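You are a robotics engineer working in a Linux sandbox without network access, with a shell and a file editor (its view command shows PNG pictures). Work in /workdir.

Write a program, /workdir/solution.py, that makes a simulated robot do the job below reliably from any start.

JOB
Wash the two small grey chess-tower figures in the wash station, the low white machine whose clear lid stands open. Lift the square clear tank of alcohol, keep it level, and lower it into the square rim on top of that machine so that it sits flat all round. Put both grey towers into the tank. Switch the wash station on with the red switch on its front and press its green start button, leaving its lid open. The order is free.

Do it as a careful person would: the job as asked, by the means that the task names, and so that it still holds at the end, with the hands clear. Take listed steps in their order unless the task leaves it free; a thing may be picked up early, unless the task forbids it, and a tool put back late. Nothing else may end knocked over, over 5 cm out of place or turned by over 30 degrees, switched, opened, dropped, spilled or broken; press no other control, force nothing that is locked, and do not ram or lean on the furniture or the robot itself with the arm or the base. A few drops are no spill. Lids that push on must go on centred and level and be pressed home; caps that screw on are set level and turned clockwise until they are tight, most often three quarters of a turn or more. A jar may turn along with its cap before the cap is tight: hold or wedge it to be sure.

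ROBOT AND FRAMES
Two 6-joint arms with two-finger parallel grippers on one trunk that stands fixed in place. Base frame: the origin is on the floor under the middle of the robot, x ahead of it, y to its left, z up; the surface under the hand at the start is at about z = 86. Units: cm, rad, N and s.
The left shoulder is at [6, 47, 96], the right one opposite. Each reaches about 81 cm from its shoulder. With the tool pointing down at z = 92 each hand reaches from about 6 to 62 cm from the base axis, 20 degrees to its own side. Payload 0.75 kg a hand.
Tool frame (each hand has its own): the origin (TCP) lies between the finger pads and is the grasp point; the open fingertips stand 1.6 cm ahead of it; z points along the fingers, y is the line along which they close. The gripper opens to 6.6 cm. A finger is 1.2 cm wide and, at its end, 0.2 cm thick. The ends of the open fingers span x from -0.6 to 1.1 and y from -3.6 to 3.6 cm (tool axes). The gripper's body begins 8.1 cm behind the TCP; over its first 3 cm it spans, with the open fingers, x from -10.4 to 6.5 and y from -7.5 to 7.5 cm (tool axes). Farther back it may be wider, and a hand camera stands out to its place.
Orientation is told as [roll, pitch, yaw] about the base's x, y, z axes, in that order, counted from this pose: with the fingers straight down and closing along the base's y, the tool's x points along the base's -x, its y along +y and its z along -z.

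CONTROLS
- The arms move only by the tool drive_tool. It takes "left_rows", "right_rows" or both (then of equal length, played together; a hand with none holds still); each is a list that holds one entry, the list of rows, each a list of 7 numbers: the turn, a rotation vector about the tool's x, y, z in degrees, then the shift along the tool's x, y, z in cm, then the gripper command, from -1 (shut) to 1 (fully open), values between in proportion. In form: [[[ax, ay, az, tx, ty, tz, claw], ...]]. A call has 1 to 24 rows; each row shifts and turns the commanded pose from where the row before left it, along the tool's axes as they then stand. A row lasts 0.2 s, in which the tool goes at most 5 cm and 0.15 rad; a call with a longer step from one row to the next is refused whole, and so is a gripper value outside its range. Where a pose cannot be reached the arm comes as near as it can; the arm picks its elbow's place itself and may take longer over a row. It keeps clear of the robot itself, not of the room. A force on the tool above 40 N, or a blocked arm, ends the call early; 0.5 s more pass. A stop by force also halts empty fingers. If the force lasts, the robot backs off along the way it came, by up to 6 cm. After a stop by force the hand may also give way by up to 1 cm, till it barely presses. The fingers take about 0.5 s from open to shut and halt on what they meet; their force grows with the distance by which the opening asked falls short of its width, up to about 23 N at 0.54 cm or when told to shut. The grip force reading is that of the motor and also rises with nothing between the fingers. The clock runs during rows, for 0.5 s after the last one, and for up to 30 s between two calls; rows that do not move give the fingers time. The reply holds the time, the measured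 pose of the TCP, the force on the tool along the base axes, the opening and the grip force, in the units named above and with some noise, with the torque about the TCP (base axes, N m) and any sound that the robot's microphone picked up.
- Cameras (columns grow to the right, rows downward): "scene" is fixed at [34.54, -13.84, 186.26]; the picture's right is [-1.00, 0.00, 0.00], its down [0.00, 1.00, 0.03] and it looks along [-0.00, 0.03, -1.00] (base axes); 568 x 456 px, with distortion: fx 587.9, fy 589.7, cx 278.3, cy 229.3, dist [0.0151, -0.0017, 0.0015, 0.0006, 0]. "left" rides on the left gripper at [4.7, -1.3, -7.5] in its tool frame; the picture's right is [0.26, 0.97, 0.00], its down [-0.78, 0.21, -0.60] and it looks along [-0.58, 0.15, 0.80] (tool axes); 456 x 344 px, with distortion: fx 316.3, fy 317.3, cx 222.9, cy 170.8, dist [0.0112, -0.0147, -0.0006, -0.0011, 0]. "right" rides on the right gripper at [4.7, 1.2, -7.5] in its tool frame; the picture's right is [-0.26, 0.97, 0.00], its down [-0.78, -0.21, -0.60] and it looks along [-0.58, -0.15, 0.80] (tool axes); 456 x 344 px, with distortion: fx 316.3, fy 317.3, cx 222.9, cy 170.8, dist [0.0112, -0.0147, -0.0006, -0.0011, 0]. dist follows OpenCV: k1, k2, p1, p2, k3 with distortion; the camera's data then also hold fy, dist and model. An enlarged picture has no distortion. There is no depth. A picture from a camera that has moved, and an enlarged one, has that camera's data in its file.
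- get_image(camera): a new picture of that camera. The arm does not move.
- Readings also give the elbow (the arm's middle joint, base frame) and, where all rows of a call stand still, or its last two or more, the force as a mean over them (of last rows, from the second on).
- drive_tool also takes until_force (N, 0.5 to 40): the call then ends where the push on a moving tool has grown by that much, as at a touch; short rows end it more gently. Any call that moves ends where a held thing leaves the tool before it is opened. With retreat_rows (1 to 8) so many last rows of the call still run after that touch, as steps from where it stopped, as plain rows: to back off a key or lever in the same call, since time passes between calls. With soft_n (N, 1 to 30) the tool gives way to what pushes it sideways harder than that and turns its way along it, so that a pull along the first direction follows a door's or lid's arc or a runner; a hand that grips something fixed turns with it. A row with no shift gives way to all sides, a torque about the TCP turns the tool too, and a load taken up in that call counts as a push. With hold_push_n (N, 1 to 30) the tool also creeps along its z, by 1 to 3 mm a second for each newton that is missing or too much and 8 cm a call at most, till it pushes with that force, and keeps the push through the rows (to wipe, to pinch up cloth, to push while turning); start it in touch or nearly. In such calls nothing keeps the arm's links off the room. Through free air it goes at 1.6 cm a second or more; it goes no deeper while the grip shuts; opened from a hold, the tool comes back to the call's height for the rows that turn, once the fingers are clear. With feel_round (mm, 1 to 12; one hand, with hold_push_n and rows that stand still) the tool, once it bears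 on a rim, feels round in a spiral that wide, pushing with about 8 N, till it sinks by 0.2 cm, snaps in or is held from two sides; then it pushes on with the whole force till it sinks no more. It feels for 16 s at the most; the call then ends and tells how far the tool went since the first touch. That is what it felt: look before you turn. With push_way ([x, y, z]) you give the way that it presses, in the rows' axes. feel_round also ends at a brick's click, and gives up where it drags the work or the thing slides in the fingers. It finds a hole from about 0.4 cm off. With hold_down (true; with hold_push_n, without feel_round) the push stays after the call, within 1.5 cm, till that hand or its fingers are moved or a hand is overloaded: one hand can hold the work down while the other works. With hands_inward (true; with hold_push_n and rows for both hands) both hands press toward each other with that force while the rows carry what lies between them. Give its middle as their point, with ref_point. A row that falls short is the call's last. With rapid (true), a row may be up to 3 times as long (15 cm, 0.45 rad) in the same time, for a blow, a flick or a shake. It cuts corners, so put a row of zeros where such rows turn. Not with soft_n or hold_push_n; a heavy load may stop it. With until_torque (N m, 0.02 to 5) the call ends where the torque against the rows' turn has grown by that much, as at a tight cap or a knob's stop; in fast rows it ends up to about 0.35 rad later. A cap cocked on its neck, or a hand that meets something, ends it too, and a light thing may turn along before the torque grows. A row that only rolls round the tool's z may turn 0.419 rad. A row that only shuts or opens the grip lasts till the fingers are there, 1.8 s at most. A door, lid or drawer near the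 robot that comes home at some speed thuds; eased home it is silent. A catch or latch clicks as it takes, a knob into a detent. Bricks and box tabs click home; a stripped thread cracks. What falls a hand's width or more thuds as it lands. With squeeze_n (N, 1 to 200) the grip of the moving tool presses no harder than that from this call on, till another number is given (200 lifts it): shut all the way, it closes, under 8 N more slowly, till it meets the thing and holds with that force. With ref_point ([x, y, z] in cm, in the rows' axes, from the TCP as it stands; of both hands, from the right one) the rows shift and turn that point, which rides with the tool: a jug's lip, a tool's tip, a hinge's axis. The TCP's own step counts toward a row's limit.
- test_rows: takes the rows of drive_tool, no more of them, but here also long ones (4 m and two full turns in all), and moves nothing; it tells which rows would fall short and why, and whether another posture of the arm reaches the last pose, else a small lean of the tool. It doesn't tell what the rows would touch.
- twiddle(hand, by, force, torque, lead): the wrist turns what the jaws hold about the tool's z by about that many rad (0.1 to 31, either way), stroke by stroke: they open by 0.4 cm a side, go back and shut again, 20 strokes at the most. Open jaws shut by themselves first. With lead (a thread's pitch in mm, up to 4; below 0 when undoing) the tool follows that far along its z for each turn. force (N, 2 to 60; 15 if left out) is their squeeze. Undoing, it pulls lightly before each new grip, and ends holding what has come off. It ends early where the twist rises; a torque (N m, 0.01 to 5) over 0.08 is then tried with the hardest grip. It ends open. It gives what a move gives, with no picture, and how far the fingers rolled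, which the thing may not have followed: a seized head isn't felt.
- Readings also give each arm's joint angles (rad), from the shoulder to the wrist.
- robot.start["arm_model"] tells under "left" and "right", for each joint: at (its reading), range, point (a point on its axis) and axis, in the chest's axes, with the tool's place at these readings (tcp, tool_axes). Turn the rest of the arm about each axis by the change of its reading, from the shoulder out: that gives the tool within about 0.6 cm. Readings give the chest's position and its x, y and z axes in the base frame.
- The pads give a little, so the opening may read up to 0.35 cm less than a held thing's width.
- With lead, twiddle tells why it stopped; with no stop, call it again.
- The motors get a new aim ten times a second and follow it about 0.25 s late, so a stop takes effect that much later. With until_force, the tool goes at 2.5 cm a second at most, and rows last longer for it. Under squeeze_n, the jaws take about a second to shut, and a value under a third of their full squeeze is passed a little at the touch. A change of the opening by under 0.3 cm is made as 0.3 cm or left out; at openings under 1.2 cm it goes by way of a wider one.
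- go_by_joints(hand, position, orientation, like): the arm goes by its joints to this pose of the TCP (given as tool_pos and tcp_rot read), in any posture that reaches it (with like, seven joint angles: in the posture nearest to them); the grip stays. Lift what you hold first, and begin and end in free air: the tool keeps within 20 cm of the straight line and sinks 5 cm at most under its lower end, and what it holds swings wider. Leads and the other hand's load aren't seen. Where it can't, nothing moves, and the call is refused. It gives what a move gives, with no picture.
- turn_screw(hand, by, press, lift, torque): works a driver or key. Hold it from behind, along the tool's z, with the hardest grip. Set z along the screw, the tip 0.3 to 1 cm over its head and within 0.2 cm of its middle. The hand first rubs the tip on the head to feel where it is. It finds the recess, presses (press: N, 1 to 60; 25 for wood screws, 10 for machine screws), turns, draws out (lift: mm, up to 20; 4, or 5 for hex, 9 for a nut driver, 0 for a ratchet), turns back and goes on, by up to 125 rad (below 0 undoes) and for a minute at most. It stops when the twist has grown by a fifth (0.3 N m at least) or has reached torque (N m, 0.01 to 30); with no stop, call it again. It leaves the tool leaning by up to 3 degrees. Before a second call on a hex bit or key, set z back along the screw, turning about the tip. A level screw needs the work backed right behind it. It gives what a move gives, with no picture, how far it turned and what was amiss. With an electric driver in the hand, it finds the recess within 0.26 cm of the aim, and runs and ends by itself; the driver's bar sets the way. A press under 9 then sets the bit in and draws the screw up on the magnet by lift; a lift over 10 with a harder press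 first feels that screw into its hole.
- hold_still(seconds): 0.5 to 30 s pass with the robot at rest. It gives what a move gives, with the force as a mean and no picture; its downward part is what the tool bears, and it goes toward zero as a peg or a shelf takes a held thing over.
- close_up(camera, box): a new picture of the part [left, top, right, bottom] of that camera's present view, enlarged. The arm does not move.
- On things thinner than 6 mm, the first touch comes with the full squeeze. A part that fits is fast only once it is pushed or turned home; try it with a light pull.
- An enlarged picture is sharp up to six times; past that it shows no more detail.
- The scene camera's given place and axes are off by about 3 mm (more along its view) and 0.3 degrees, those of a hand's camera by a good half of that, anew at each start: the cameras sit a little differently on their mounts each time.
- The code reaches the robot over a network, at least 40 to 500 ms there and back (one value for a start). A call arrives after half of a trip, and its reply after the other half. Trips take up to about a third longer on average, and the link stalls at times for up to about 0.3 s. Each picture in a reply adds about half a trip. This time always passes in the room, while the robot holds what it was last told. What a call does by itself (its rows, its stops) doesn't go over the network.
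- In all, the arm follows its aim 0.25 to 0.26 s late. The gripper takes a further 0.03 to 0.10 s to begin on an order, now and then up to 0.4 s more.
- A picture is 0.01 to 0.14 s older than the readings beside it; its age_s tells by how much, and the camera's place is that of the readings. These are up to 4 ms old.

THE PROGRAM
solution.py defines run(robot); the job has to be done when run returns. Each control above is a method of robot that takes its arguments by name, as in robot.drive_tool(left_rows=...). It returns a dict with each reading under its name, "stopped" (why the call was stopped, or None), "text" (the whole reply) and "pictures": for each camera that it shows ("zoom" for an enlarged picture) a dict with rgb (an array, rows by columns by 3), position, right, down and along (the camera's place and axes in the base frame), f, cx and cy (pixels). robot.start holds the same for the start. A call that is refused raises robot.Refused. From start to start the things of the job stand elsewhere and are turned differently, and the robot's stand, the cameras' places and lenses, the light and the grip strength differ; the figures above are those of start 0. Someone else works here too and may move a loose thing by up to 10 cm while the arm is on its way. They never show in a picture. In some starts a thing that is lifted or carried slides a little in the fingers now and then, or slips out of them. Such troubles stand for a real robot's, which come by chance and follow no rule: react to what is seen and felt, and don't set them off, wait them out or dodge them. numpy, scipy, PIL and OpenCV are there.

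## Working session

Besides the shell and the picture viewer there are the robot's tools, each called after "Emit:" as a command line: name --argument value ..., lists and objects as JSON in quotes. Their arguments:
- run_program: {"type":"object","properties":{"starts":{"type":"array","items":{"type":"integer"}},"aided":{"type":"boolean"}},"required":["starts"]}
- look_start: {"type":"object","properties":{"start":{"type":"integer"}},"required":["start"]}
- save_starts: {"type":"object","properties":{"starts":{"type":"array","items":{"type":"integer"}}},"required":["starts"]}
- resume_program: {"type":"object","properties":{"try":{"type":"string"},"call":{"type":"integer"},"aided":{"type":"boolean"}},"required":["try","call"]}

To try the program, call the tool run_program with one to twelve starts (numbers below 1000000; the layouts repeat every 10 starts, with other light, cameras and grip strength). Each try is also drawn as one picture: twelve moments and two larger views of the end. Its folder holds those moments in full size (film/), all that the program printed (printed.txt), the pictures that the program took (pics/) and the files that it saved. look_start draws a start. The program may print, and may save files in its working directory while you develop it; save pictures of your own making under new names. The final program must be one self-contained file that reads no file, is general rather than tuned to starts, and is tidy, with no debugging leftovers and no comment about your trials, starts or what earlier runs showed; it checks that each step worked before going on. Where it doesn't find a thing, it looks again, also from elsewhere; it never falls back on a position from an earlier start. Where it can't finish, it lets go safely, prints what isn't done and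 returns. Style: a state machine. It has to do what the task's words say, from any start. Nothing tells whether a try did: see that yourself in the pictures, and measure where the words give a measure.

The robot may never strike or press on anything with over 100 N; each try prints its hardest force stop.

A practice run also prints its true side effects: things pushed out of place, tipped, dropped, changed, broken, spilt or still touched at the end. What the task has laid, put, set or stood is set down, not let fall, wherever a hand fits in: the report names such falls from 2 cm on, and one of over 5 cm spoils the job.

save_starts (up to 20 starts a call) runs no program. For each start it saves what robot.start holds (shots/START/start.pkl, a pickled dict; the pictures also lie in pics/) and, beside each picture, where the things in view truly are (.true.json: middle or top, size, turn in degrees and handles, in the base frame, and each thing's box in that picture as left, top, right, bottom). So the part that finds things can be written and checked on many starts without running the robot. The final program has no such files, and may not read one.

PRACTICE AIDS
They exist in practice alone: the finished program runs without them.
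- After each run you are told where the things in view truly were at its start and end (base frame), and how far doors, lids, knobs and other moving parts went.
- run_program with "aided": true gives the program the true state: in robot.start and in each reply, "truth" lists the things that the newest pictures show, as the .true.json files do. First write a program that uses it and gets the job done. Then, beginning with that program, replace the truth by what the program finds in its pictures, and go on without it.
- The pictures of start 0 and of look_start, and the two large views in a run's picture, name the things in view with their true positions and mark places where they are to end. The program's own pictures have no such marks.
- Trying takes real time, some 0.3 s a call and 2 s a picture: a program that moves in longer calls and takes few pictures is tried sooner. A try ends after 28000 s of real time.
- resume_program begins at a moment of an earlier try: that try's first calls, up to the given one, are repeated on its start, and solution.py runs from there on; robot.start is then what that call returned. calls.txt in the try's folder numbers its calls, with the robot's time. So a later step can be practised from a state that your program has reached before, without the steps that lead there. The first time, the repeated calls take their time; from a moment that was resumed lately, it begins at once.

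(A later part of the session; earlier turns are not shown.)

```bash
cd /workdir/runs; d=$(ls -d *_start9 | tail -1); grep -v 'tower figure (\[.*None)$' $d/notes.txt | cut -c1-175
```

```text
calib left 0.99 176 [ 0.06 -0.05  0.08] [-0.9   0.26  1.32]
calib right 1.00 168 [-0.05  0.03  0.59] [5.58 3.54 1.08]
choose right washed tower figure [50. 18.  0.] -127.84856799683591
choose left washed tower figure [-50.  30.  20.] -3.1220485706765135
calib left 0.93 43 [-0.02 -0.08  0.08] [-1.   -0.38  1.92]
around left t 30.7 at [51.63  2.46 90.47] lag [-0.09  0.32 -0.54] [1.02 0.33 0.06] F [-12.5, 14.2, 0.7] gap 5.41 0.1 slack 6.2
shut left t 32.1 at [51.73  2.39 90.58] lag [ 0.01  0.25 -0.43] [ 0.85  0.02 -0.06] F [-6.1, 6.2, 2.0] gap 2.37 32.9 slack 6.2
lift left t 34.0 at [51.86  2.24 94.18] lag [ 0.14  0.1  -2.83] [2.3  1.34 0.18] F [-3.7, 4.9, -7.9] gap 2.37 32.7 slack 4.5
rel [0.01 0.01 0.01] 14
relay [-80.  30.   2.] -1.3370669650614324
rel [-0.11  0.09 -0.06] 5
put left t 41.2 at [34.8   2.1  90.47] lag [ 0.    0.41 -0.32] [ 0.92 -0.1  -0.03] F [-9.7, 13.0, -0.6] gap 2.37 33.0 slack 15.8
rel [-0.03  0.07 -0.  ] 5
choose right washed tower figure [60. 18.  0.] -0.2606506469140782
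calib right 0.57 7 [-0.01 -0.07 -0.02] [ 0.66  0.13 -0.22]
around right t 57.3 at [34.79  2.52 90.38] lag [-0.11 -0.22  0.04] [-0.69  0.05 -0.16] F [-9.9, -19.5, -0.1] gap 5.41 0.0 slack 6.8
shut right t 58.8 at [34.8   2.67 90.38] lag [-0.1  -0.07  0.04] [-0.4   0.21 -0.09] F [-6.7, -10.8, 0.7] gap 2.27 33.0 slack 6.7
lift right t 60.6 at [34.8   2.68 94.07] lag [-0.1  -0.06 -2.27] [-2.18  1.01 -0.02] F [-1.5, -2.3, -9.4] gap 2.27 32.8 slack 5.0
rel [ 0.    0.09 -0.01] 2
rel [-0.14  0.23  0.7 ] 4
SLIP dunk washed tower figure [-0.14  0.23  0.7 ] 2.27
put right t 73.4 at [ 49.53 -34.43  93.52] lag [1.16 0.54 2.05] [ 1.4  -3.48  0.02] F [17.3, 5.6, 21.4] gap 2.27 32.5 slack 16.4
rel [-0.22  0.02  0.72] 1
SLIP dunk washed tower figure [-0.22  0.02  0.72] 2.27
choose right sticky tower figure [60. 18.  0.] -135.7831690266081
choose left sticky tower figure [ 60.  50. -20.] -6.175065635757429
calib left 0.00 0 [0. 0. 0.] [0. 0. 0.]
around left t 93.0 at [44.67 10.37 90.48] lag [ 0.03  0.18 -1.9 ] [2.25 0.97 0.37] F [10.7, -20.9, -4.5] gap 5.36 0.1 slack 5.6
shut left t 94.5 at [44.68 10.35 90.74] lag [ 0.04  0.16 -1.64] [1.73 0.6  0.14] F [9.9, -18.8, -2.0] gap 2.32 33.0 slack 5.7
lift left t 96.4 at [44.68 10.39 95.9 ] lag [ 0.04  0.2  -2.48] [ 2.58  1.18 -0.03] F [-0.8, 1.8, -8.0] gap 2.32 32.6 slack 4.7
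rel [-0.06 -0.01  0.  ] 15
relay [ 0. 50.  2.] -1.6212022195879667
rel [ 0.16 -0.07 -0.13] 6
put left t 103.3 at [34.96  2.13 90.59] lag [ 0.22  0.41 -0.48] [ 1.22 -0.1   0.2 ] F [-4.3, 14.9, 1.1] gap 2.32 32.8 slack 15.3
rel [ 0.04 -0.06 -0.16] 6
choose right sticky tower figure [60. 18.  0.] -0.26086808563754144
calib right 0.62 8 [-0.02 -0.06 -0.03] [-0.04  0.18  0.1 ]
around right t 122.5 at [34.63  1.91 90.38] lag [-0.04 -0.16  0.03] [-0.5   0.23  0.15] F [-9.2, -19.0, -0.3] gap 5.38 0.0 slack 7.3
shut right t 124.0 at [34.78  2.1  90.41] lag [0.11 0.03 0.06] [-0.01 -0.18  0.12] F [0.7, 1.2, 4.6] gap 2.42 33.0 slack 7.3
lift right t 125.8 at [34.61  1.89 94.08] lag [-0.06 -0.18 -2.27] [-2.12  0.75  0.07] F [-1.5, -1.6, -8.5] gap 2.42 32.9 slack 5.8
rel [ 0.07  0.08 -0.04] 2
rel [-0.11  0.34  0.66] 4
SLIP dunk sticky tower figure [-0.11  0.34  0.66] 2.42
put right t 136.9 at [ 45.14 -34.69  93.54] lag [ 0.97 -0.13  1.63] [ 1.08 -2.44 -0.5 ] F [3.5, -1.4, 18.1] gap 2.42 32.8 slack 20.2
rel [-0.11  0.11  0.6 ] 2
SLIP dunk sticky tower figure [-0.11  0.11  0.6 ] 2.42
   * 120 dunk wash tank ([46.7, -34.2, 91.0], 0, 179.0, None)
calib left 1.00 162 [-0.04 -0.02  0.03] [-1.19  0.43  1.49]
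calib right 0.00 1 [0. 0. 0.] [0. 0. 0.]
around right t 158.7 at [ 46.85 -27.92  92.35] lag [-0.03 -0.02  0.22] [ 0.48 -0.23 -0.19] F [1.4, 0.5, 4.8] gap 2.8 0.2 slack 20.0
shut right t 160.1 at [ 46.8  -27.63  92.36] lag [-0.08  0.27  0.23] [ 0.28 -0.23  0.51] F [-5.5, -3.5, 1.9] gap 0.3 33.4 slack 19.9
   * 139 tankshut wash tank ([46.5, -34.9, 91.0], 0, 178.0, None)
lift right t 163.5 at [ 46.26 -27.99  94.35] lag [-0.62 -0.09 -1.78] [ 0.71  2.23 -1.03] F [-9.3, -7.9, -15.5] gap 0.38 32.9 slack 18.3
   * 141 tanklift wash tank ([45.4, -35.3, 93.1], 2, 175.0, None)
lift right t 167.8 at [ 47.02 -27.64 102.99] lag [-0.1   0.29 -3.02] [-0.74  3.35 -1.15] F [9.2, 7.9, -13.6] gap 0.38 33.0 slack 14.0
   * 144 tanklift wash tank ([46.4, -34.8, 101.6], 2, 177.0, None)
rel [ 0.29  0.1  -0.08] 2
over right t 175.5 at [ 43.86 -13.22 104.28] lag [-0.31 -0.44 -1.73] [-1.35  2.08 -1.04] F [-19.2, -10.6, -18.3] gap 0.38 32.7 slack 11.7
   * 148 tankcarry wash tank ([50.8, -13.7, 104.5], 12, -91.0, None)
   * 150 tankcarry wash tank ([50.8, -13.6, 104.5], 12, -91.0, None)
  est tilt 11.466286698524328 [11.43  0.96 -0.89] true 12 shift [-0.32 -0.53  1.69]
SLIP tank over [-0.32 -0.53  1.69] 0.38
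level right t 179.8 at [ 44.19 -12.8   99.  ] lag [-0.25 -0.37 -1.6 ] [-1.33  2.01 -0.64] F [-17.9, -15.2, -16.5] gap 0.38 33.0 slack 11.1
   * 153 level wash tank ([50.9, -13.1, 98.8], 1, -90.0, None)
  est tilt 0.5678347813693478 [-0.55  0.14 -0.  ] true 1 shift [-0.23 -0.09 -0.58]
ready right t 181.3 at [ 44.15 -12.81  99.54] lag [-0.32 -0.41 -1.62] [-1.01  1.57 -0.58] F [-18.9, -14.6, -17.5] gap 0.38 33.1 slack 10.0
   * 156 ready wash tank ([50.8, -13.0, 99.1], 2, -90.0, None)
   * 159 dip wash tank ([51.1, -12.9, 98.7], 2, -90.0, None)
dip right t 184.9 at [ 44.37 -12.69  98.22] lag [-0.1  -0.29 -0.94] [-0.71  1.19 -0.69] F [2.4, 1.6, -2.8] gap 0.38 33.1 slack 10.5
   * 162 dip wash tank ([51.1, -13.0, 97.8], 2, -90.0, None)
push right t 186.9 at [ 44.58 -12.4   97.75] lag [-0.49 -0.6  -1.41] [-1.13  1.79 -0.4 ] F [-24.6, -20.1, -12.5] gap 0.38 33.0 slack 10.1
   * 165 push wash tank ([51.3, -12.7, 97.3], 2, -90.0, None)
down right t 189.2 at [ 44.63 -12.61  97.11] lag [-0.44 -0.81 -0.08] [-1.53  0.6  -0.48] F [-30.7, -25.1, -1.6] gap 0.29 33.1 slack 9.2
   * 168 down wash tank ([51.2, -12.8, 97.0], 0, -90.0, None)
calib right 0.67 139 [-0.11 -1.22 -0.88] [-2.76  5.06 -2.79]
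switch right t 214.1 at [38.65 -2.54 89.58] lag [ 0.35 -0.24 -0.34] [-0.23 -0.18 -0.27] F [1.5, 1.8, 1.7] gap 0.0 23.6 slack 10.0
   * 186 switch wash station power switch ([39.4, -5.6, 89.1], None, 0, 1.02)
slide right t 215.3 at [38.55 -2.77 89.23] lag [ 0.25  0.23 -0.69] [-0.42 -0.37  0.39] F [8.5, 20.8, -0.4] gap 0.0 23.7 slack 10.4
   * 188 switch wash station power switch ([39.4, -5.9, 89.1], None, 0, 1.28)
slide right t 216.6 at [38.31 -2.92 89.24] lag [ 0.01  0.78 -0.68] [-0.39 -0.6   1.88] F [11.7, 30.4, -1.3] gap 0.0 22.9 slack 11.0
   * 190 switch wash station power switch ([39.4, -6.0, 89.1], None, 0, 1.4)
calib right 0.43 104 [-0.52 -1.94 -1.24] [-1.24 -0.67  0.32]
button right t 235.4 at [ 36.76 -20.91  90.  ] lag [-0.02 -0.18  0.24] [-0.16 -0.35 -0.01] F [-8.4, -8.7, 2.1] gap 0.0 23.9 slack 27.0
press right t 236.7 at [ 37.44 -21.01  89.87] lag [ 0.06 -0.28  0.11] [ 0.   -0.34 -0.32] F [-8.8, -9.3, 3.1] gap 0.0 23.3 slack 26.7
press right t 237.9 at [ 38.01 -20.96  89.9 ] lag [ 0.03 -0.23  0.14] [ 0.05 -0.4  -0.33] F [-8.1, -8.7, 2.8] gap 0.0 23.7 slack 26.4
press right t 239.2 at [ 38.66 -20.92  89.88] lag [ 0.08 -0.19  0.12] [ 0.   -0.34 -0.2 ] F [-8.1, -10.0, 3.0] gap 0.0 23.0 slack 26.0
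press right t 240.4 at [ 39.05 -20.84  89.62] lag [-0.13 -0.11 -0.14] [-0.18 -0.07 -0.01] F [-14.2, -12.0, 2.1] gap 0.0 23.8 slack 25.7
   * 216 button wash station start button ([40.0, -20.9, 89.1], None, 0, 0.14)
   ! 217 button 241.7 None ['heard: click']
press right t 241.7 at [ 39.32 -20.7   89.56] lag [-0.46  0.03 -0.2 ] [-0.2   0.22  0.27] F [-18.8, -11.0, 2.1] gap 0.0 23.0 slack 25.5
   * 218 button wash tank ([51.3, -12.8, 97.0], 0, -89.0, None)
   * 218 button wash station tank seat (None, None, -89.0, None)
   * 218 button wash station power switch ([39.5, -6.1, 89.1], None, 0, 1.4)
   * 218 button wash station start button ([40.3, -21.0, 89.1], None, 0, 0.21)
   * 218 button wash station ([51.1, -13.0, 89.6], 0, 0, None)
   * 218 button wash station lid ([69.0, -12.8, 102.9], None, 0, 92.0)
   * 218 button wash station cord ([80.6, -18.7, 87.8], None, 0, None)
press right t 243.0 at [ 39.78 -20.87  89.44] lag [-0.6  -0.14 -0.32] [-0.22  0.45  0.1 ] F [-19.2, -11.1, 3.2] gap 0.0 23.8 slack 25.3
   * 220 button wash tank ([51.6, -12.8, 97.0], 0, -88.0, None)
   * 220 button wash station tank seat (None, None, -88.0, None)
   * 220 button wash station power switch ([39.6, -6.4, 89.1], None, 0, 1.4)
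   * 220 button wash station start button ([40.8, -21.2, 89.1], None, 0, 0.23)
   * 220 button wash station ([51.5, -13.0, 89.6], 0, 0, None)
   * 220 button wash station lid ([69.2, -12.5, 102.9], None, 0, 92.0)
   * 220 button wash station cord ([80.8, -18.5, 87.8], None, 0, None)
   * 225 end wash station start button ([40.6, -21.2, 89.1], None, 0, -0.0)
   * 225 end wash station lid ([69.3, -12.5, 102.9], None, 0, 92.0)
```

```bash
cd /workdir; ls; ls dev runs; wc -l dev/*.py
```

```text
dev
pics
runs
shots
solution.py
start0
dev:
a1.py
a2.py
a3.py
a4.py
a5.py
a6.py
b1.py
b2.py
b3.py
b4.py
b4b.py
b5.py
dv.py
e1.py
e2.py
e3.py
e4.py
e5.py
e6.py
e7.py
e8.py
e9.py
fits.pkl
kin0.py
lib0.py
m.png
mont.py
old
p_arm.py
p_edge.py
p_geom.py
p_head.py
p_room.py
p_station.py
scenes0.png
scenes1.png
scenes2.png
scenes3.png
v0.py
x_arm.py
x_base.py
x_log.py

runs:
002_start0
003_start0
004_start0
004_start4
004_start7
005_start4
006_start4
007_start4
007_start6
008_start4
009_start0
009_start4
009_start6
010_start4
011_start9
   20 dev/a1.py
   11 dev/a2.py
   31 dev/a3.py
   12 dev/a4.py
   19 dev/a5.py
   16 dev/a6.py
   15 dev/b1.py
   14 dev/b2.py
   11 dev/b3.py
   28 dev/b4.py
   28 dev/b4b.py
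   15 dev/b5.py
   44 dev/dv.py
   22 dev/e1.py
   17 dev/e2.py
   22 dev/e3.py
   20 dev/e4.py
   42 dev/e5.py
   97 dev/e6.py
   11 dev/e7.py
    5 dev/e8.py
   82 dev/e9.py
   23 dev/kin0.py
   39 dev/lib0.py
   14 dev/mont.py
  204 dev/p_arm.py
   93 dev/p_edge.py
  154 dev/p_geom.py
    6 dev/p_head.py
   49 dev/p_room.py
   61 dev/p_station.py
   24 dev/v0.py
   58 dev/x_arm.py
   43 dev/x_base.py
   26 dev/x_log.py
 1376 total
```

```bash
cd /workdir/dev; cat p_head.py p_geom.py p_edge.py p_station.py
```

```text
import cv2
import numpy as np
from scipy.optimize import least_squares
from scipy.spatial.transform import Rotation

X, Y, Z = np.eye(3)


# ---------------------------------------------------------------- geometry

def unit(v):
    return v / np.linalg.norm(v, axis=-1, keepdims=True)


def turn(rotvec):
    """Rotation matrices of rotation vectors."""
    rotvec = np.asarray(rotvec, float)
    return Rotation.from_rotvec(rotvec.reshape(-1, 3)).as_matrix().reshape(rotvec.shape + (3,))


def about(axis, degrees):
    return turn(np.radians(degrees)[..., None] * axis)


def rotvec_of(matrix):
    return Rotation.from_matrix(matrix.reshape(-1, 3, 3)).as_rotvec().reshape(matrix.shape[:-1])


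def rotated(R, v):
    return (R @ v[..., None])[..., 0]


def wrapped(angle, period):
    return (angle + period / 2) % period - period / 2


def grid(*axes):
    """All combinations of the given values, one per row."""
    return np.stack(np.meshgrid(*axes, indexing="ij"), -1).reshape(-1, len(axes)).astype(float)


class Pose:
    """A rigid frame, or an array of them: origin p (cm) and axes R (columns)."""

    def __init__(self, p=(0, 0, 0), R=np.eye(3)):
        shape = np.broadcast_shapes(np.shape(p)[:-1], np.shape(R)[:-2])
        self.p = np.broadcast_to(p, shape + (3,)).astype(float)
        self.R = np.broadcast_to(R, shape + (3, 3)).astype(float)

    def __getitem__(self, index):
        return Pose(self.p[index], self.R[index])

    def __matmul__(self, other):
        return Pose(rotated(self.R, other.p) + self.p, self.R @ other.R)

    def __call__(self, points):
        turned = np.asarray(points, float) @ self.R.swapaxes(-1, -2)
        return turned + (self.p if np.ndim(points) == 1 else self.p[..., None, :])

    def inv(self):
        back = self.R.swapaxes(-1, -2)
        return Pose(-rotated(back, self.p), back)

    def shifted(self, by):
        return Pose(self.p + by, self.R)

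    def nudged(self, x, pivot=None):
        """Turned by x[3:] about pivot (default: the origin) and shifted by x[:3], in the parent's axes."""
        pivot = self.p if pivot is None else pivot
        W = turn(x[..., 3:])
        return Pose(rotated(W, self.p - pivot) + pivot + x[..., :3], W @ self.R)

    def minus(self, other):
        """The nudge that takes other here."""
        return np.concatenate([self.p - other.p, rotvec_of(self.R @ other.R.swapaxes(-1, -2))], -1)

    @property
    def yaw(self):
        return np.degrees(np.arctan2(self.R[..., 1, 0], self.R[..., 0, 0]))

    @property
    def tilt(self):
        return np.degrees(np.arccos(np.clip(self.R[..., 2, 2], -1, 1)))


class Box:
    """A box between two corners in the frame of pose."""

    def __init__(self, pose, low, high):
        self.pose, self.low, self.high = pose, np.array(low, float), np.array(high, float)

    def distance(self, points):
        """Negative inside."""
        local = self.pose.inv()(points)
        beyond = np.maximum(self.low - local, local - self.high)
        return np.linalg.norm(np.maximum(beyond, 0), axis=-1) + np.minimum(beyond.max(-1), 0)

    def corners(self):
        return self.pose(grid(*zip(self.low, self.high)))

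    def skin(self, spacing):
        """Points spread over the faces."""
        points = grid(*(np.linspace(a, b, int(np.ceil((b - a) / spacing)) + 1) for a, b in zip(self.low, self.high)))
        return self.pose(points[((points == self.low) | (points == self.high)).any(1)])


class View:
    """A picture with its camera."""

    def __init__(self, picture):
        self.rgb = np.asarray(picture["rgb"], np.float32)
        axes = np.array([picture["right"], picture["down"], picture["along"]]).T
        self.pose = Pose(picture["position"], Rotation.from_matrix(axes).as_matrix())
        self.f = np.array([picture["f"], picture.get("fy", picture["f"])])
        self.c = np.array([picture["cx"], picture["cy"]])
        self.dist = np.array(picture.get("dist", np.zeros(5)), float)
        self.size = np.array(self.rgb.shape[1::-1])
        self.free = np.ones(self.rgb.shape[:2], np.uint8)

    def distort(self, n):
        k1, k2, p1, p2, _ = self.dist
        x, y = n[..., 0], n[..., 1]
        r = np.minimum(x * x + y * y, 1.5)
        g = 1 + k1 * r + k2 * r * r
        return np.stack([x * g + 2 * p1 * x * y + p2 * (r + 2 * x * x),
                         y * g + p1 * (r + 2 * y * y) + 2 * p2 * x * y], -1)

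    def pixels(self, local):
        """Pixels of points given in the camera's own axes."""
        n = np.clip(local[..., :2] / np.maximum(local[..., 2:], 0.3), -20, 20)
        return self.distort(n) * self.f + self.c

    def project(self, points):
        return self.pixels(self.pose.inv()(points))

    def rays(self, pixels):
        n = (np.asarray(pixels, float) - self.c) / self.f
        n = 2 * n - self.distort(n)
        return unit(np.concatenate([n, np.ones_like(n[..., :1])], -1)) @ self.pose.R.T

    def on_plane(self, pixels, z):
        d = self.rays(pixels)
        return self.pose.p + d * (z - self.pose.p[2]) / d[..., 2:]

    def sample(self, image, pixels, outside=0):
        flat = np.asarray(pixels, np.float32).reshape(-1, 1, 2)
        columns = 1024
        padded = np.resize(flat, (-(-len(flat) // columns) * columns, 1, 2)).reshape(-1, columns, 2)
        values = cv2.remap(image, padded, None, cv2.INTER_LINEAR, borderValue=outside)
        return values.reshape(-1, *image.shape[2:])[:len(flat)].reshape(pixels.shape[:-1] + image.shape[2:])

    def sees(self, pixels):
        return self.sample(self.free, pixels) > 0

    def hide(self, points, margin=0):
        """Marks the outline of these points (base frame) as hidden."""
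        hull = cv2.convexHull(np.int32(self.project(points)))
        cv2.fillConvexPoly(self.free, hull, 0)
        if margin:
            cv2.polylines(self.free, [hull], True, 0, int(2 * margin))


# ---------------------------------------------------------------- fitting edge models to pictures

class Edges:
    """Points on a model's edges, each with its edge's direction and the side on which the picture is brighter."""

    def __init__(self):
        self.points, self.along, self.bright = np.zeros((3, 0, 3))
        self.names = np.array([], str)

    def add(self, name, points, along, bright, keep=True):
        points, along, bright, keep = np.broadcast_arrays(points, along, bright, np.reshape(keep, (-1, 1)))
        keep = keep[:, 0]
        self.points = np.vstack([self.points, points[keep]])
        self.along = np.vstack([self.along, unit(along[keep])])
        self.bright = np.vstack([self.bright, unit(bright[keep])])
        self.names = np.r_[self.names, [name] * keep.sum()]

    def line(self, name, middle, half, bright, count=24, keep=None):
        points = np.linspace(middle - half, middle + half, count)
        self.add(name, points, half, bright, keep(points) if keep else True)

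    def seen(self, view, pose):
        """Pixels of the points and unit normals toward the bright side, for the model at pose."""
        pixels = view.project(pose(self.points))
        t = unit(view.project(pose(self.points + 0.05 * self.along)) - pixels + 1e-9)
        normals = np.stack([-t[:, 1], t[:, 0]], -1)
        side = view.project(pose(self.points + 0.05 * self.bright)) - pixels
        return pixels, normals * np.where((side * normals).sum(1) < 0, -1, 1)[:, None]


def blurred(image, sigma):
    return cv2.GaussianBlur(image, (0, 0), sigma)


def search_pose(view, image, edges, pose, spread, pivot, spans, full, seed=0):
    """Coarse fit: a shrinking random search for the pose with the most contrast (up to full) across the edges."""
    rng = np.random.default_rng(seed)
    normals = edges.seen(view, pose)[1]
    mean, cov = np.zeros(6), np.diag(spread ** 2)
    for span in spans:
        soft = blurred(image, span / 2)
        for _ in range(2):
            x = rng.multivariate_normal(mean, cov, 400)
            pixels = view.pixels((view.pose.inv() @ pose.nudged(x, pivot))(edges.points))
            a, b = pixels + span * normals, pixels - span * normals
            step = np.clip((view.sample(soft, a) - view.sample(soft, b)) / full, -1, 1)
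            score = np.where(view.sees(a) & view.sees(b), step, 0.3).mean(1) - 0.004 * ((x / spread) ** 2).sum(1)
            best = x[np.argsort(-score)[:30]]
            mean, cov = best.mean(0), 1.5 * np.cov(best.T) + 0.1 * cov
    return pose.nudged(mean, pivot)


def find_edges(view, image, edges, pose, reach):
    """For each edge point: the steepest rise within reach pixels of it, its steepness, and whether it is in sight."""
    pixels, normals = edges.seen(view, pose)
    steps = np.arange(-reach - 1.5, reach + 1.51, 0.25)
    probes = pixels[:, None] + normals[:, None] * steps[:, None]
    t = np.stack([normals[:, 1], -normals[:, 0]], -1)[:, None]
    profile = np.mean([view.sample(image, probes + k * t) for k in (-3, -1.5, 0, 1.5, 3)], 0)
    slope, steps = profile[:, 4:] - profile[:, :-4], steps[2:-2]
    peaks = (slope >= np.roll(slope, 1, 1)) & (slope >= np.roll(slope, -1, 1)) & (np.abs(steps) <= reach)
    merit = peaks * slope * (1 - 0.6 * (steps / reach) ** 2)
    k, rows = merit.argmax(1)[:, None], np.arange(len(pixels))[:, None]
    near = np.clip(k + np.arange(-4, 5), 0, len(steps) - 1)
    mass = np.maximum(slope[rows, near] - 0.7 * slope[rows, k], 0) + 1e-9
    offset = (mass * steps[near]).sum(1) / mass.sum(1)
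    visible = view.sees(probes[:, 0]) & view.sees(probes[:, -1])
    return pixels + normals * offset[:, None], normals, (peaks * slope)[rows, k][:, 0] * visible, visible


class Fit:
    """Least squares on the edges found near a model's, held to a prior pose by its spread about pivot."""

    def __init__(self, view, image, model, pose, prior, spread, pivot, reaches, clear):
        x = pose.minus(prior)
        x[:3] = pose.p - prior.nudged(x * [0, 0, 0, 1, 1, 1], pivot).p
        for reach in reaches:
            self.edges = model(pose.inv()(view.pose.p))
            found, normals, strength, self.visible = find_edges(view, image, self.edges, pose, reach)
            weight = np.clip(strength / clear - 0.3, 0, 1)
            for _ in range(4):
                trials = prior.nudged(x + 1e-4 * np.eye(7, 6, -1), pivot)
                misses = ((view.project(trials(self.edges.points)) - found) * normals).sum(-1)
                slopes = (misses[1:] - misses[0]) / 1e-4
                w = weight / (1 + (misses[0] / (0.3 * reach)) ** 2) ** 2 / 4
                stiffness = slopes * w @ slopes.T + np.diag(spread ** -2.0)
                x = x - np.linalg.solve(stiffness, slopes @ (w * misses[0]) + x / spread ** 2)
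            pose = prior.nudged(x, pivot)
        self.pose, self.miss, self.doubt = pose, misses[0], np.sqrt(np.diag(np.linalg.inv(stiffness)))
        self.hit = (weight > 0.5) & (np.abs(self.miss) < reaches[-1] / 2)
        self.share = self.hit.sum() / max(self.visible.sum(), 1)


# ---------------------------------------------------------------- the wash station
# Its frame: origin in the middle of the seat, x from front to back, z up.

BODY_HALF, BODY_HEIGHT = 10.5, 6.0
ROUND_RADIUS, ROUND_LEVEL = 1.55, -1.15
RIM_OUT, RIM_IN, RIM_HEIGHT = 7.08, 6.71, 1.2
PANEL_FRONT, PANEL_HALF, PANEL_TOP = 10.72, 9.68, -1.25
SIDES = {"back": X, "left": Y, "front": -X, "right": -Y}


def station_outline(eye):
    """The white body's outline as seen from eye."""
    def past_the_rim(points):
        crossing = points + (eye - points) * ((RIM_HEIGHT - points[:, 2]) / (eye[2] - points[:, 2]))[:, None]
        return np.abs(crossing[:, :2]).max(1) > RIM_OUT + 0.6

    edges = Edges()
    for name, out in SIDES.items():
        half = np.cross(Z, out) * (BODY_HALF - 1.6)
        if eye @ out < BODY_HALF:
            axis = out * (BODY_HALF - ROUND_RADIUS) + Z * ROUND_LEVEL
            u, v = (eye - axis) @ out, (eye - axis) @ Z
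            angle = np.arctan2(v, u) - np.arccos(ROUND_RADIUS / np.hypot(u, v))
            normal = out * np.cos(angle) + Z * np.sin(angle)
            edges.line("body " + name, axis + ROUND_RADIUS * normal, half, -normal, keep=past_the_rim)
        elif name == "front":
            edges.line("panel top", out * PANEL_FRONT + Z * PANEL_TOP, half, Z)
            for side in (Y, -Y) * int(-eye[0] - PANEL_FRONT > 0.25 * eye[2]):
                edges.line("panel end", out * PANEL_FRONT + side * PANEL_HALF + Z * (PANEL_TOP - 1.5), Z, side, 5)
    return edges


def station_edges(eye):
    """The outline and the edges of the rim's bright top."""
    edges = station_outline(eye)
    for name, out in SIDES.items():
        half = np.cross(Z, out) * (RIM_IN - 0.5)
        outside = eye @ out > RIM_OUT
        if outside:
            edges.line("outer " + name, out * RIM_OUT + Z * RIM_HEIGHT, half, -out)
        if not outside or eye @ out - RIM_OUT < 0.7 * eye[2]:
            edges.line("inner " + name, out * RIM_IN + Z * RIM_HEIGHT, half, out)
    return edges


def fit_station(view, guess, spread, pivot, scale=1.0):
    blue, white = view.rgb[..., 2], view.rgb[..., 1:].mean(2)
    outline = station_outline(guess.inv()(view.pose.p))
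    image = blurred(white / np.percentile(white, 98), 0.7)
    best = None
    for seed in range(4):
        rough = search_pose(view, np.log(blue + 12), outline, guess, spread, pivot,
                            scale * np.array([20, 12, 7, 4, 2.5]), 0.35, seed)
        fit = Fit(view, image, station_edges, rough, guess, 2 * spread, pivot, (6, 4, 3, 2, 2), 0.012)
        if best is None or fit.share > best.share:
            best = fit
        if best.share > 0.9:
            break
    return best
```

```bash
cd /workdir/dev; cat p_arm.py p_room.py
```

```text
# ---------------------------------------------------------------- the arms

DOWN = np.diag([-1.0, 1.0, -1.0])
JOINTS = [0, 1, 3, 4, 5, 6]
FULL_GAP, FINGERTIP = 6.6, 1.6
HAND_PARTS = [Box(Pose(), (-3.0, -7.5, -11.0), (3.0, 7.5, -8.1)),      # the fingers' rail
              Box(Pose(), (-10.4, -2.5, -13.0), (-3.0, 2.5, -8.1)),    # the bracket
              Box(Pose(), (3.0, -2.5, -10.0), (6.5, 2.5, -7.0))]       # the camera
HAND_SKIN = np.vstack([part.skin(2.6) for part in HAND_PARTS])
LINK_RADIUS = 3.8


class Trouble(Exception):
    """A step could not be done as planned."""


def finger_points(gap, side):
    """Points on the edges of one finger (tool axes); it tapers from the rail to its tip."""
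    s, x, y = grid(np.linspace(0, 1, 7), (-1, 1), (0, 1)).T
    return np.c_[0.25 * (1 - s) + x * (0.8 + 1.2 * s), side * (gap / 2 + y * (0.3 + 3.7 * s)), FINGERTIP - 8.6 * s]


def hide_fingers(view, tool, gap):
    """Masks the fingers in a picture of their own hand's camera."""
    for side in (1, -1):
        points = finger_points(gap, side)
        view.hide(tool(np.vstack([points[points[:, 2] > -5], (1.5, side * (gap / 2 + 6), -1.5)])), 0.03 * view.f[0])


class Chain:
    """The kinematics of one arm: waist, shoulder, elbow and a three-joint wrist."""

    def __init__(self, start, side):
        model = start["arm_model"][side]
        chest = Pose(start["chest position"], Rotation.from_matrix(np.array(start["chest axes"]).T).as_matrix())
        self.rest = np.array(model["at"])[JOINTS]
        self.low, self.high = np.array(model["range"])[JOINTS].T
        self.points = chest(np.array(model["point"])[JOINTS])
        self.axes = unit(np.array(model["axis"])[JOINTS] @ chest.R.T)
        self.tool = chest @ Pose(model["tcp"], Rotation.from_matrix(np.array(model["tool_axes"]).T).as_matrix())
        self.shoulder, self.elbow, self.wrist = self.points[[1, 2, 4]]
        self.upper, self.fore = np.linalg.norm([self.elbow - self.shoulder, self.wrist - self.elbow], axis=1)

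    def links(self, q):
        """How each link has moved from where the model shows it."""
        frames = [Pose()]
        for k, (point, axis) in enumerate(zip(self.points, self.axes)):
            W = turn(axis * (q[..., k, None] - self.rest[k]))
            frames.append(frames[-1] @ Pose(point - W @ point, W))
        return frames[1:]

    def forward(self, q):
        return self.links(q)[-1] @ self.tool

    def bones(self, q):
        """Points along the middle of the links, from the shoulder to the hand."""
        links = self.links(q)
        return np.concatenate([links[1](np.linspace(self.shoulder, self.elbow, 6)),
                               links[2](np.linspace(self.elbow, self.wrist, 11)),
                               links[5](np.linspace(self.wrist, self.tool(-12 * Z), 4))], -2)

    def span(self, pose):
        """From the shoulder to the wrist."""
        return pose(self.tool.inv()(self.wrist)) - self.shoulder

    def slack(self, pose):
        """How far the arm is from being stretched straight."""
        return self.upper + self.fore - np.linalg.norm(self.span(pose), axis=-1)

    def bends(self, span):
        a, b, d = self.upper, self.fore, np.linalg.norm(span, axis=-1)
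        at_shoulder = np.arccos(np.clip((a * a + d * d - b * b) / (2 * a * d), -1, 1))
        at_elbow = np.arccos(np.clip((a * a + b * b - d * d) / (2 * a * b), -1, 1))
        heading, rise = np.arctan2(span[..., 1], span[..., 0]), np.arcsin(span[..., 2] / d)
        return np.stack([self.axes[0, 2] * heading, -rise - at_shoulder, -at_elbow], -1)

    def solve(self, pose):
        """Joint angles for a pose, with the elbow up."""
        q = np.broadcast_to(self.rest, pose.p.shape[:-1] + (6,)).copy()
        q[..., :3] += self.bends(self.span(pose)) - self.bends(self.wrist - self.shoulder)
        roll, pitch = self.axes[3:5]
        basis = np.c_[roll, pitch, np.cross(roll, pitch)]
        M = basis.T @ (self.links(q)[2].inv() @ pose @ self.tool.inv()).R @ turn(pitch * self.rest[4]) @ basis
        q[..., 3] += np.arctan2(M[..., 1, 0], -M[..., 2, 0])
        q[..., 4] = np.arccos(np.clip(M[..., 0, 0], -1, 1))
        q[..., 5] += np.arctan2(M[..., 0, 1], M[..., 0, 2])
        return wrapped(q, 2 * np.pi)

    def leeway(self, q):
        """How far (rad) the joints are from their ends, and the wrist from being straight."""
        return np.minimum(np.minimum(q - self.low, self.high - q).min(-1), q[..., 4] - 0.3)


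def between(a, b, step, degrees):
    """Evenly spaced poses after a, up to b."""
    d = b.minus(a)
    n = int(max(1, np.ceil(np.linalg.norm(d[:3]) / step), np.ceil(np.degrees(np.linalg.norm(d[3:])) / degrees)))
    return [a.nudged(d * k / n) for k in range(1, n + 1)]


class Arm:
    """One arm. Poses are true ones in the base frame; error is the nudge from the motors' reading to the truth."""

    def __init__(self, robot, side, room):
        self.robot, self.side, self.room = robot, side, room
        self.chain = Chain(robot.start, side)
        self.error = np.zeros(6)
        self.opening = FULL_GAP
        self.load = np.zeros((0, 3))
        self.take(robot.start)
        self.aim = self.reading

    def take(self, reply):
        turned = Rotation.from_euler("xyz", reply[self.side + "_tcp_rot"]).as_matrix()
        self.reading = Pose(reply[self.side + "_tool_pos"], turned @ DOWN)
        self.gap = reply[self.side + "_finger_gap"]
        self.reply = reply

    @property
    def pose(self):
        return self.reading.nudged(self.error)

    def hand_points(self, gap):
        return np.vstack([HAND_SKIN, finger_points(gap, 1), finger_points(gap, -1)])

    def clearance(self, q, gap=None, ignore=()):
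        """The least distance of the arm, the hand and its load from the room's things."""
        points = np.vstack([self.hand_points(self.opening if gap is None else gap), self.load])
        hand = self.room.distance(self.chain.forward(q)(points), ignore).min(-1)
        return np.minimum(hand, self.room.distance(self.chain.bones(q), ignore).min(-1) - LINK_RADIUS)

    def drive(self, aims, **options):
        """Plays commanded poses. Tells whether they all ran."""
        claw = float(np.clip(2 * self.opening / FULL_GAP - 1, -1, 1))
        for first in range(0, len(aims), 24):
            rows = []
            for aim in aims[first:first + 24]:
                step, self.aim = self.aim.inv() @ aim, aim
                rows.append([*np.degrees(rotvec_of(step.R)).tolist(), *step.p.tolist(), claw])
            reply = self.robot.drive_tool(**{self.side + "_rows": [rows]}, **options)
            self.take(reply)
            if reply["stopped"] or "out of reach" in reply["text"]:
                self.aim = self.reading
                return False
        return True

    def push(self, nudge, step=1.0, degrees=3.0, **options):
        """Moves the command by a nudge, on a straight line."""
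        return self.drive(between(self.aim, self.aim.nudged(nudge), step, degrees), **options)

    def reach(self, goal, within=0.2, tries=3, **options):
        """Goes straight to goal and makes up for the soft joints' lag. Tells whether it got there."""
        for _ in range(tries):
            if self.miss(goal) < within:
                break
            if not self.push(goal.minus(self.pose), **options):
                return False
        return self.miss(goal) < max(0.6, 2 * within)

    def miss(self, goal):
        off = goal.minus(self.pose)
        return np.linalg.norm(off * [1, 1, 0.7, 10, 10, 10])

    def set_fingers(self, opening, **options):
        self.opening = opening
        self.drive([self.aim] * 3, **options)

    def route(self, goal, ignore=()):
        """Joint angles along the flattest arc to goal that keeps clear of the room."""
        a, b = self.chain.solve(self.pose), self.chain.solve(goal)
        s = np.linspace(0, 1, 33)[:, None]
        bows = grid((0, -0.3, 0.3), (0, -0.15, -0.3, -0.5, -0.8), (0, -0.3, 0.3, 0.6), (0,), (0, -0.5), (0,))
        ends = self.clearance(np.array([a, b]), ignore=ignore)
        wanted = np.minimum(3.0, np.minimum(ends[0] + 8 * s[:, 0], ends[1] + 8 * (1 - s[:, 0])) - 0.2)
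        best, best_spare = None, -np.inf
        for bow in sorted(bows, key=np.linalg.norm):
            q = np.clip(a + (b - a) * s + bow * np.sin(np.pi * s), self.chain.low + 0.03, self.chain.high - 0.03)
            slack = self.chain.slack(self.chain.forward(q))
            if slack.min() < min(slack[0], slack[-1], 8) - 0.5:
                continue
            spare = (self.clearance(q, ignore=ignore) - wanted).min()
            if spare > best_spare:
                best, best_spare = q, spare
            if spare >= 0:
                break
        if best_spare < -1.5:
            raise Trouble(f"the {self.side} arm has no free way")
        return best

    def travel(self, goal, ignore=()):
        """Goes to goal through free air."""
        for _ in range(3):
            aims, last = [], self.aim
            poses = self.chain.forward(self.route(goal, ignore)).nudged(-self.error)
            for k in range(1, 33):
                ahead = poses[min(k + 1, 32)].minus(last)
                if k == 32 or np.linalg.norm(ahead[:3]) > 3.0 or np.linalg.norm(ahead[3:]) > 0.13:
                    aims += between(last, poses[k], 3.0, 7.5)
                    last = poses[k]
            if self.drive(aims):
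                return
        raise Trouble(f"the {self.side} arm is held up on its way")


# ---------------------------------------------------------------- the room and the choice of grasps

TABLE = 86.0
TANK_HALF, TANK_HEIGHT, TANK_GRID = 6.5, 10.0, 2.55
TOWER_HEIGHT, TOWER_FOOT = 5.3, 1.65
HOVER = Pose((1.0, 0, -5.5))


class Room:
    """The things that the arms keep clear of, as named lists of boxes above the table."""

    def __init__(self):
        self.things = {}

    def distance(self, points, ignore=()):
        least = points[..., 2] - (-np.inf if "table" in ignore else TABLE)
        for name, boxes in self.things.items():
            for box in boxes * (name not in ignore):
                least = np.minimum(least, box.distance(points))
        return least


def station_boxes(station):
    return [Box(station, (-BODY_HALF, -BODY_HALF, -BODY_HEIGHT), (BODY_HALF, BODY_HALF, 0)),
            Box(station, (-RIM_OUT, -RIM_OUT, 0), (RIM_OUT, RIM_OUT, RIM_HEIGHT))]


def tank_boxes(tank):
    """The four walls."""
    return [Box(tank @ Pose(R=about(Z, 90 * k)), (TANK_HALF - 0.3, -TANK_HALF, 0), (TANK_HALF, TANK_HALF, TANK_HEIGHT))
            for k in range(4)]


def leaning(heading, lean, bank=0):
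    """Tool axes with the fingers pointing lean degrees off straight down toward heading, and banked sideways."""
    return about(Z, heading) @ about(X, bank) @ about(Y, -lean) @ DOWN


def comfort(arm, poses, gap, ignore=()):
    """A mark for each pose: 0 where the arm is at ease and clear of the room, below -10 where it will not do."""
    q = arm.chain.solve(poses)
    slack, leeway = arm.chain.slack(poses), arm.chain.leeway(q)
    mark = -0.2 * np.maximum(7 - slack, 0) ** 2 - 20 * np.maximum(0.15 - leeway, 0) - 0.3 * np.abs(q[..., 3])
    usable = (slack > 2.5) & (leeway > 0.05)
    clearance = np.zeros(usable.shape)
    clearance[usable] = arm.clearance(q[usable], gap, ignore) if usable.any() else 0
    return mark - 2 * np.maximum(2.2 - clearance, 0) ** 2 - 100 * ~usable
```

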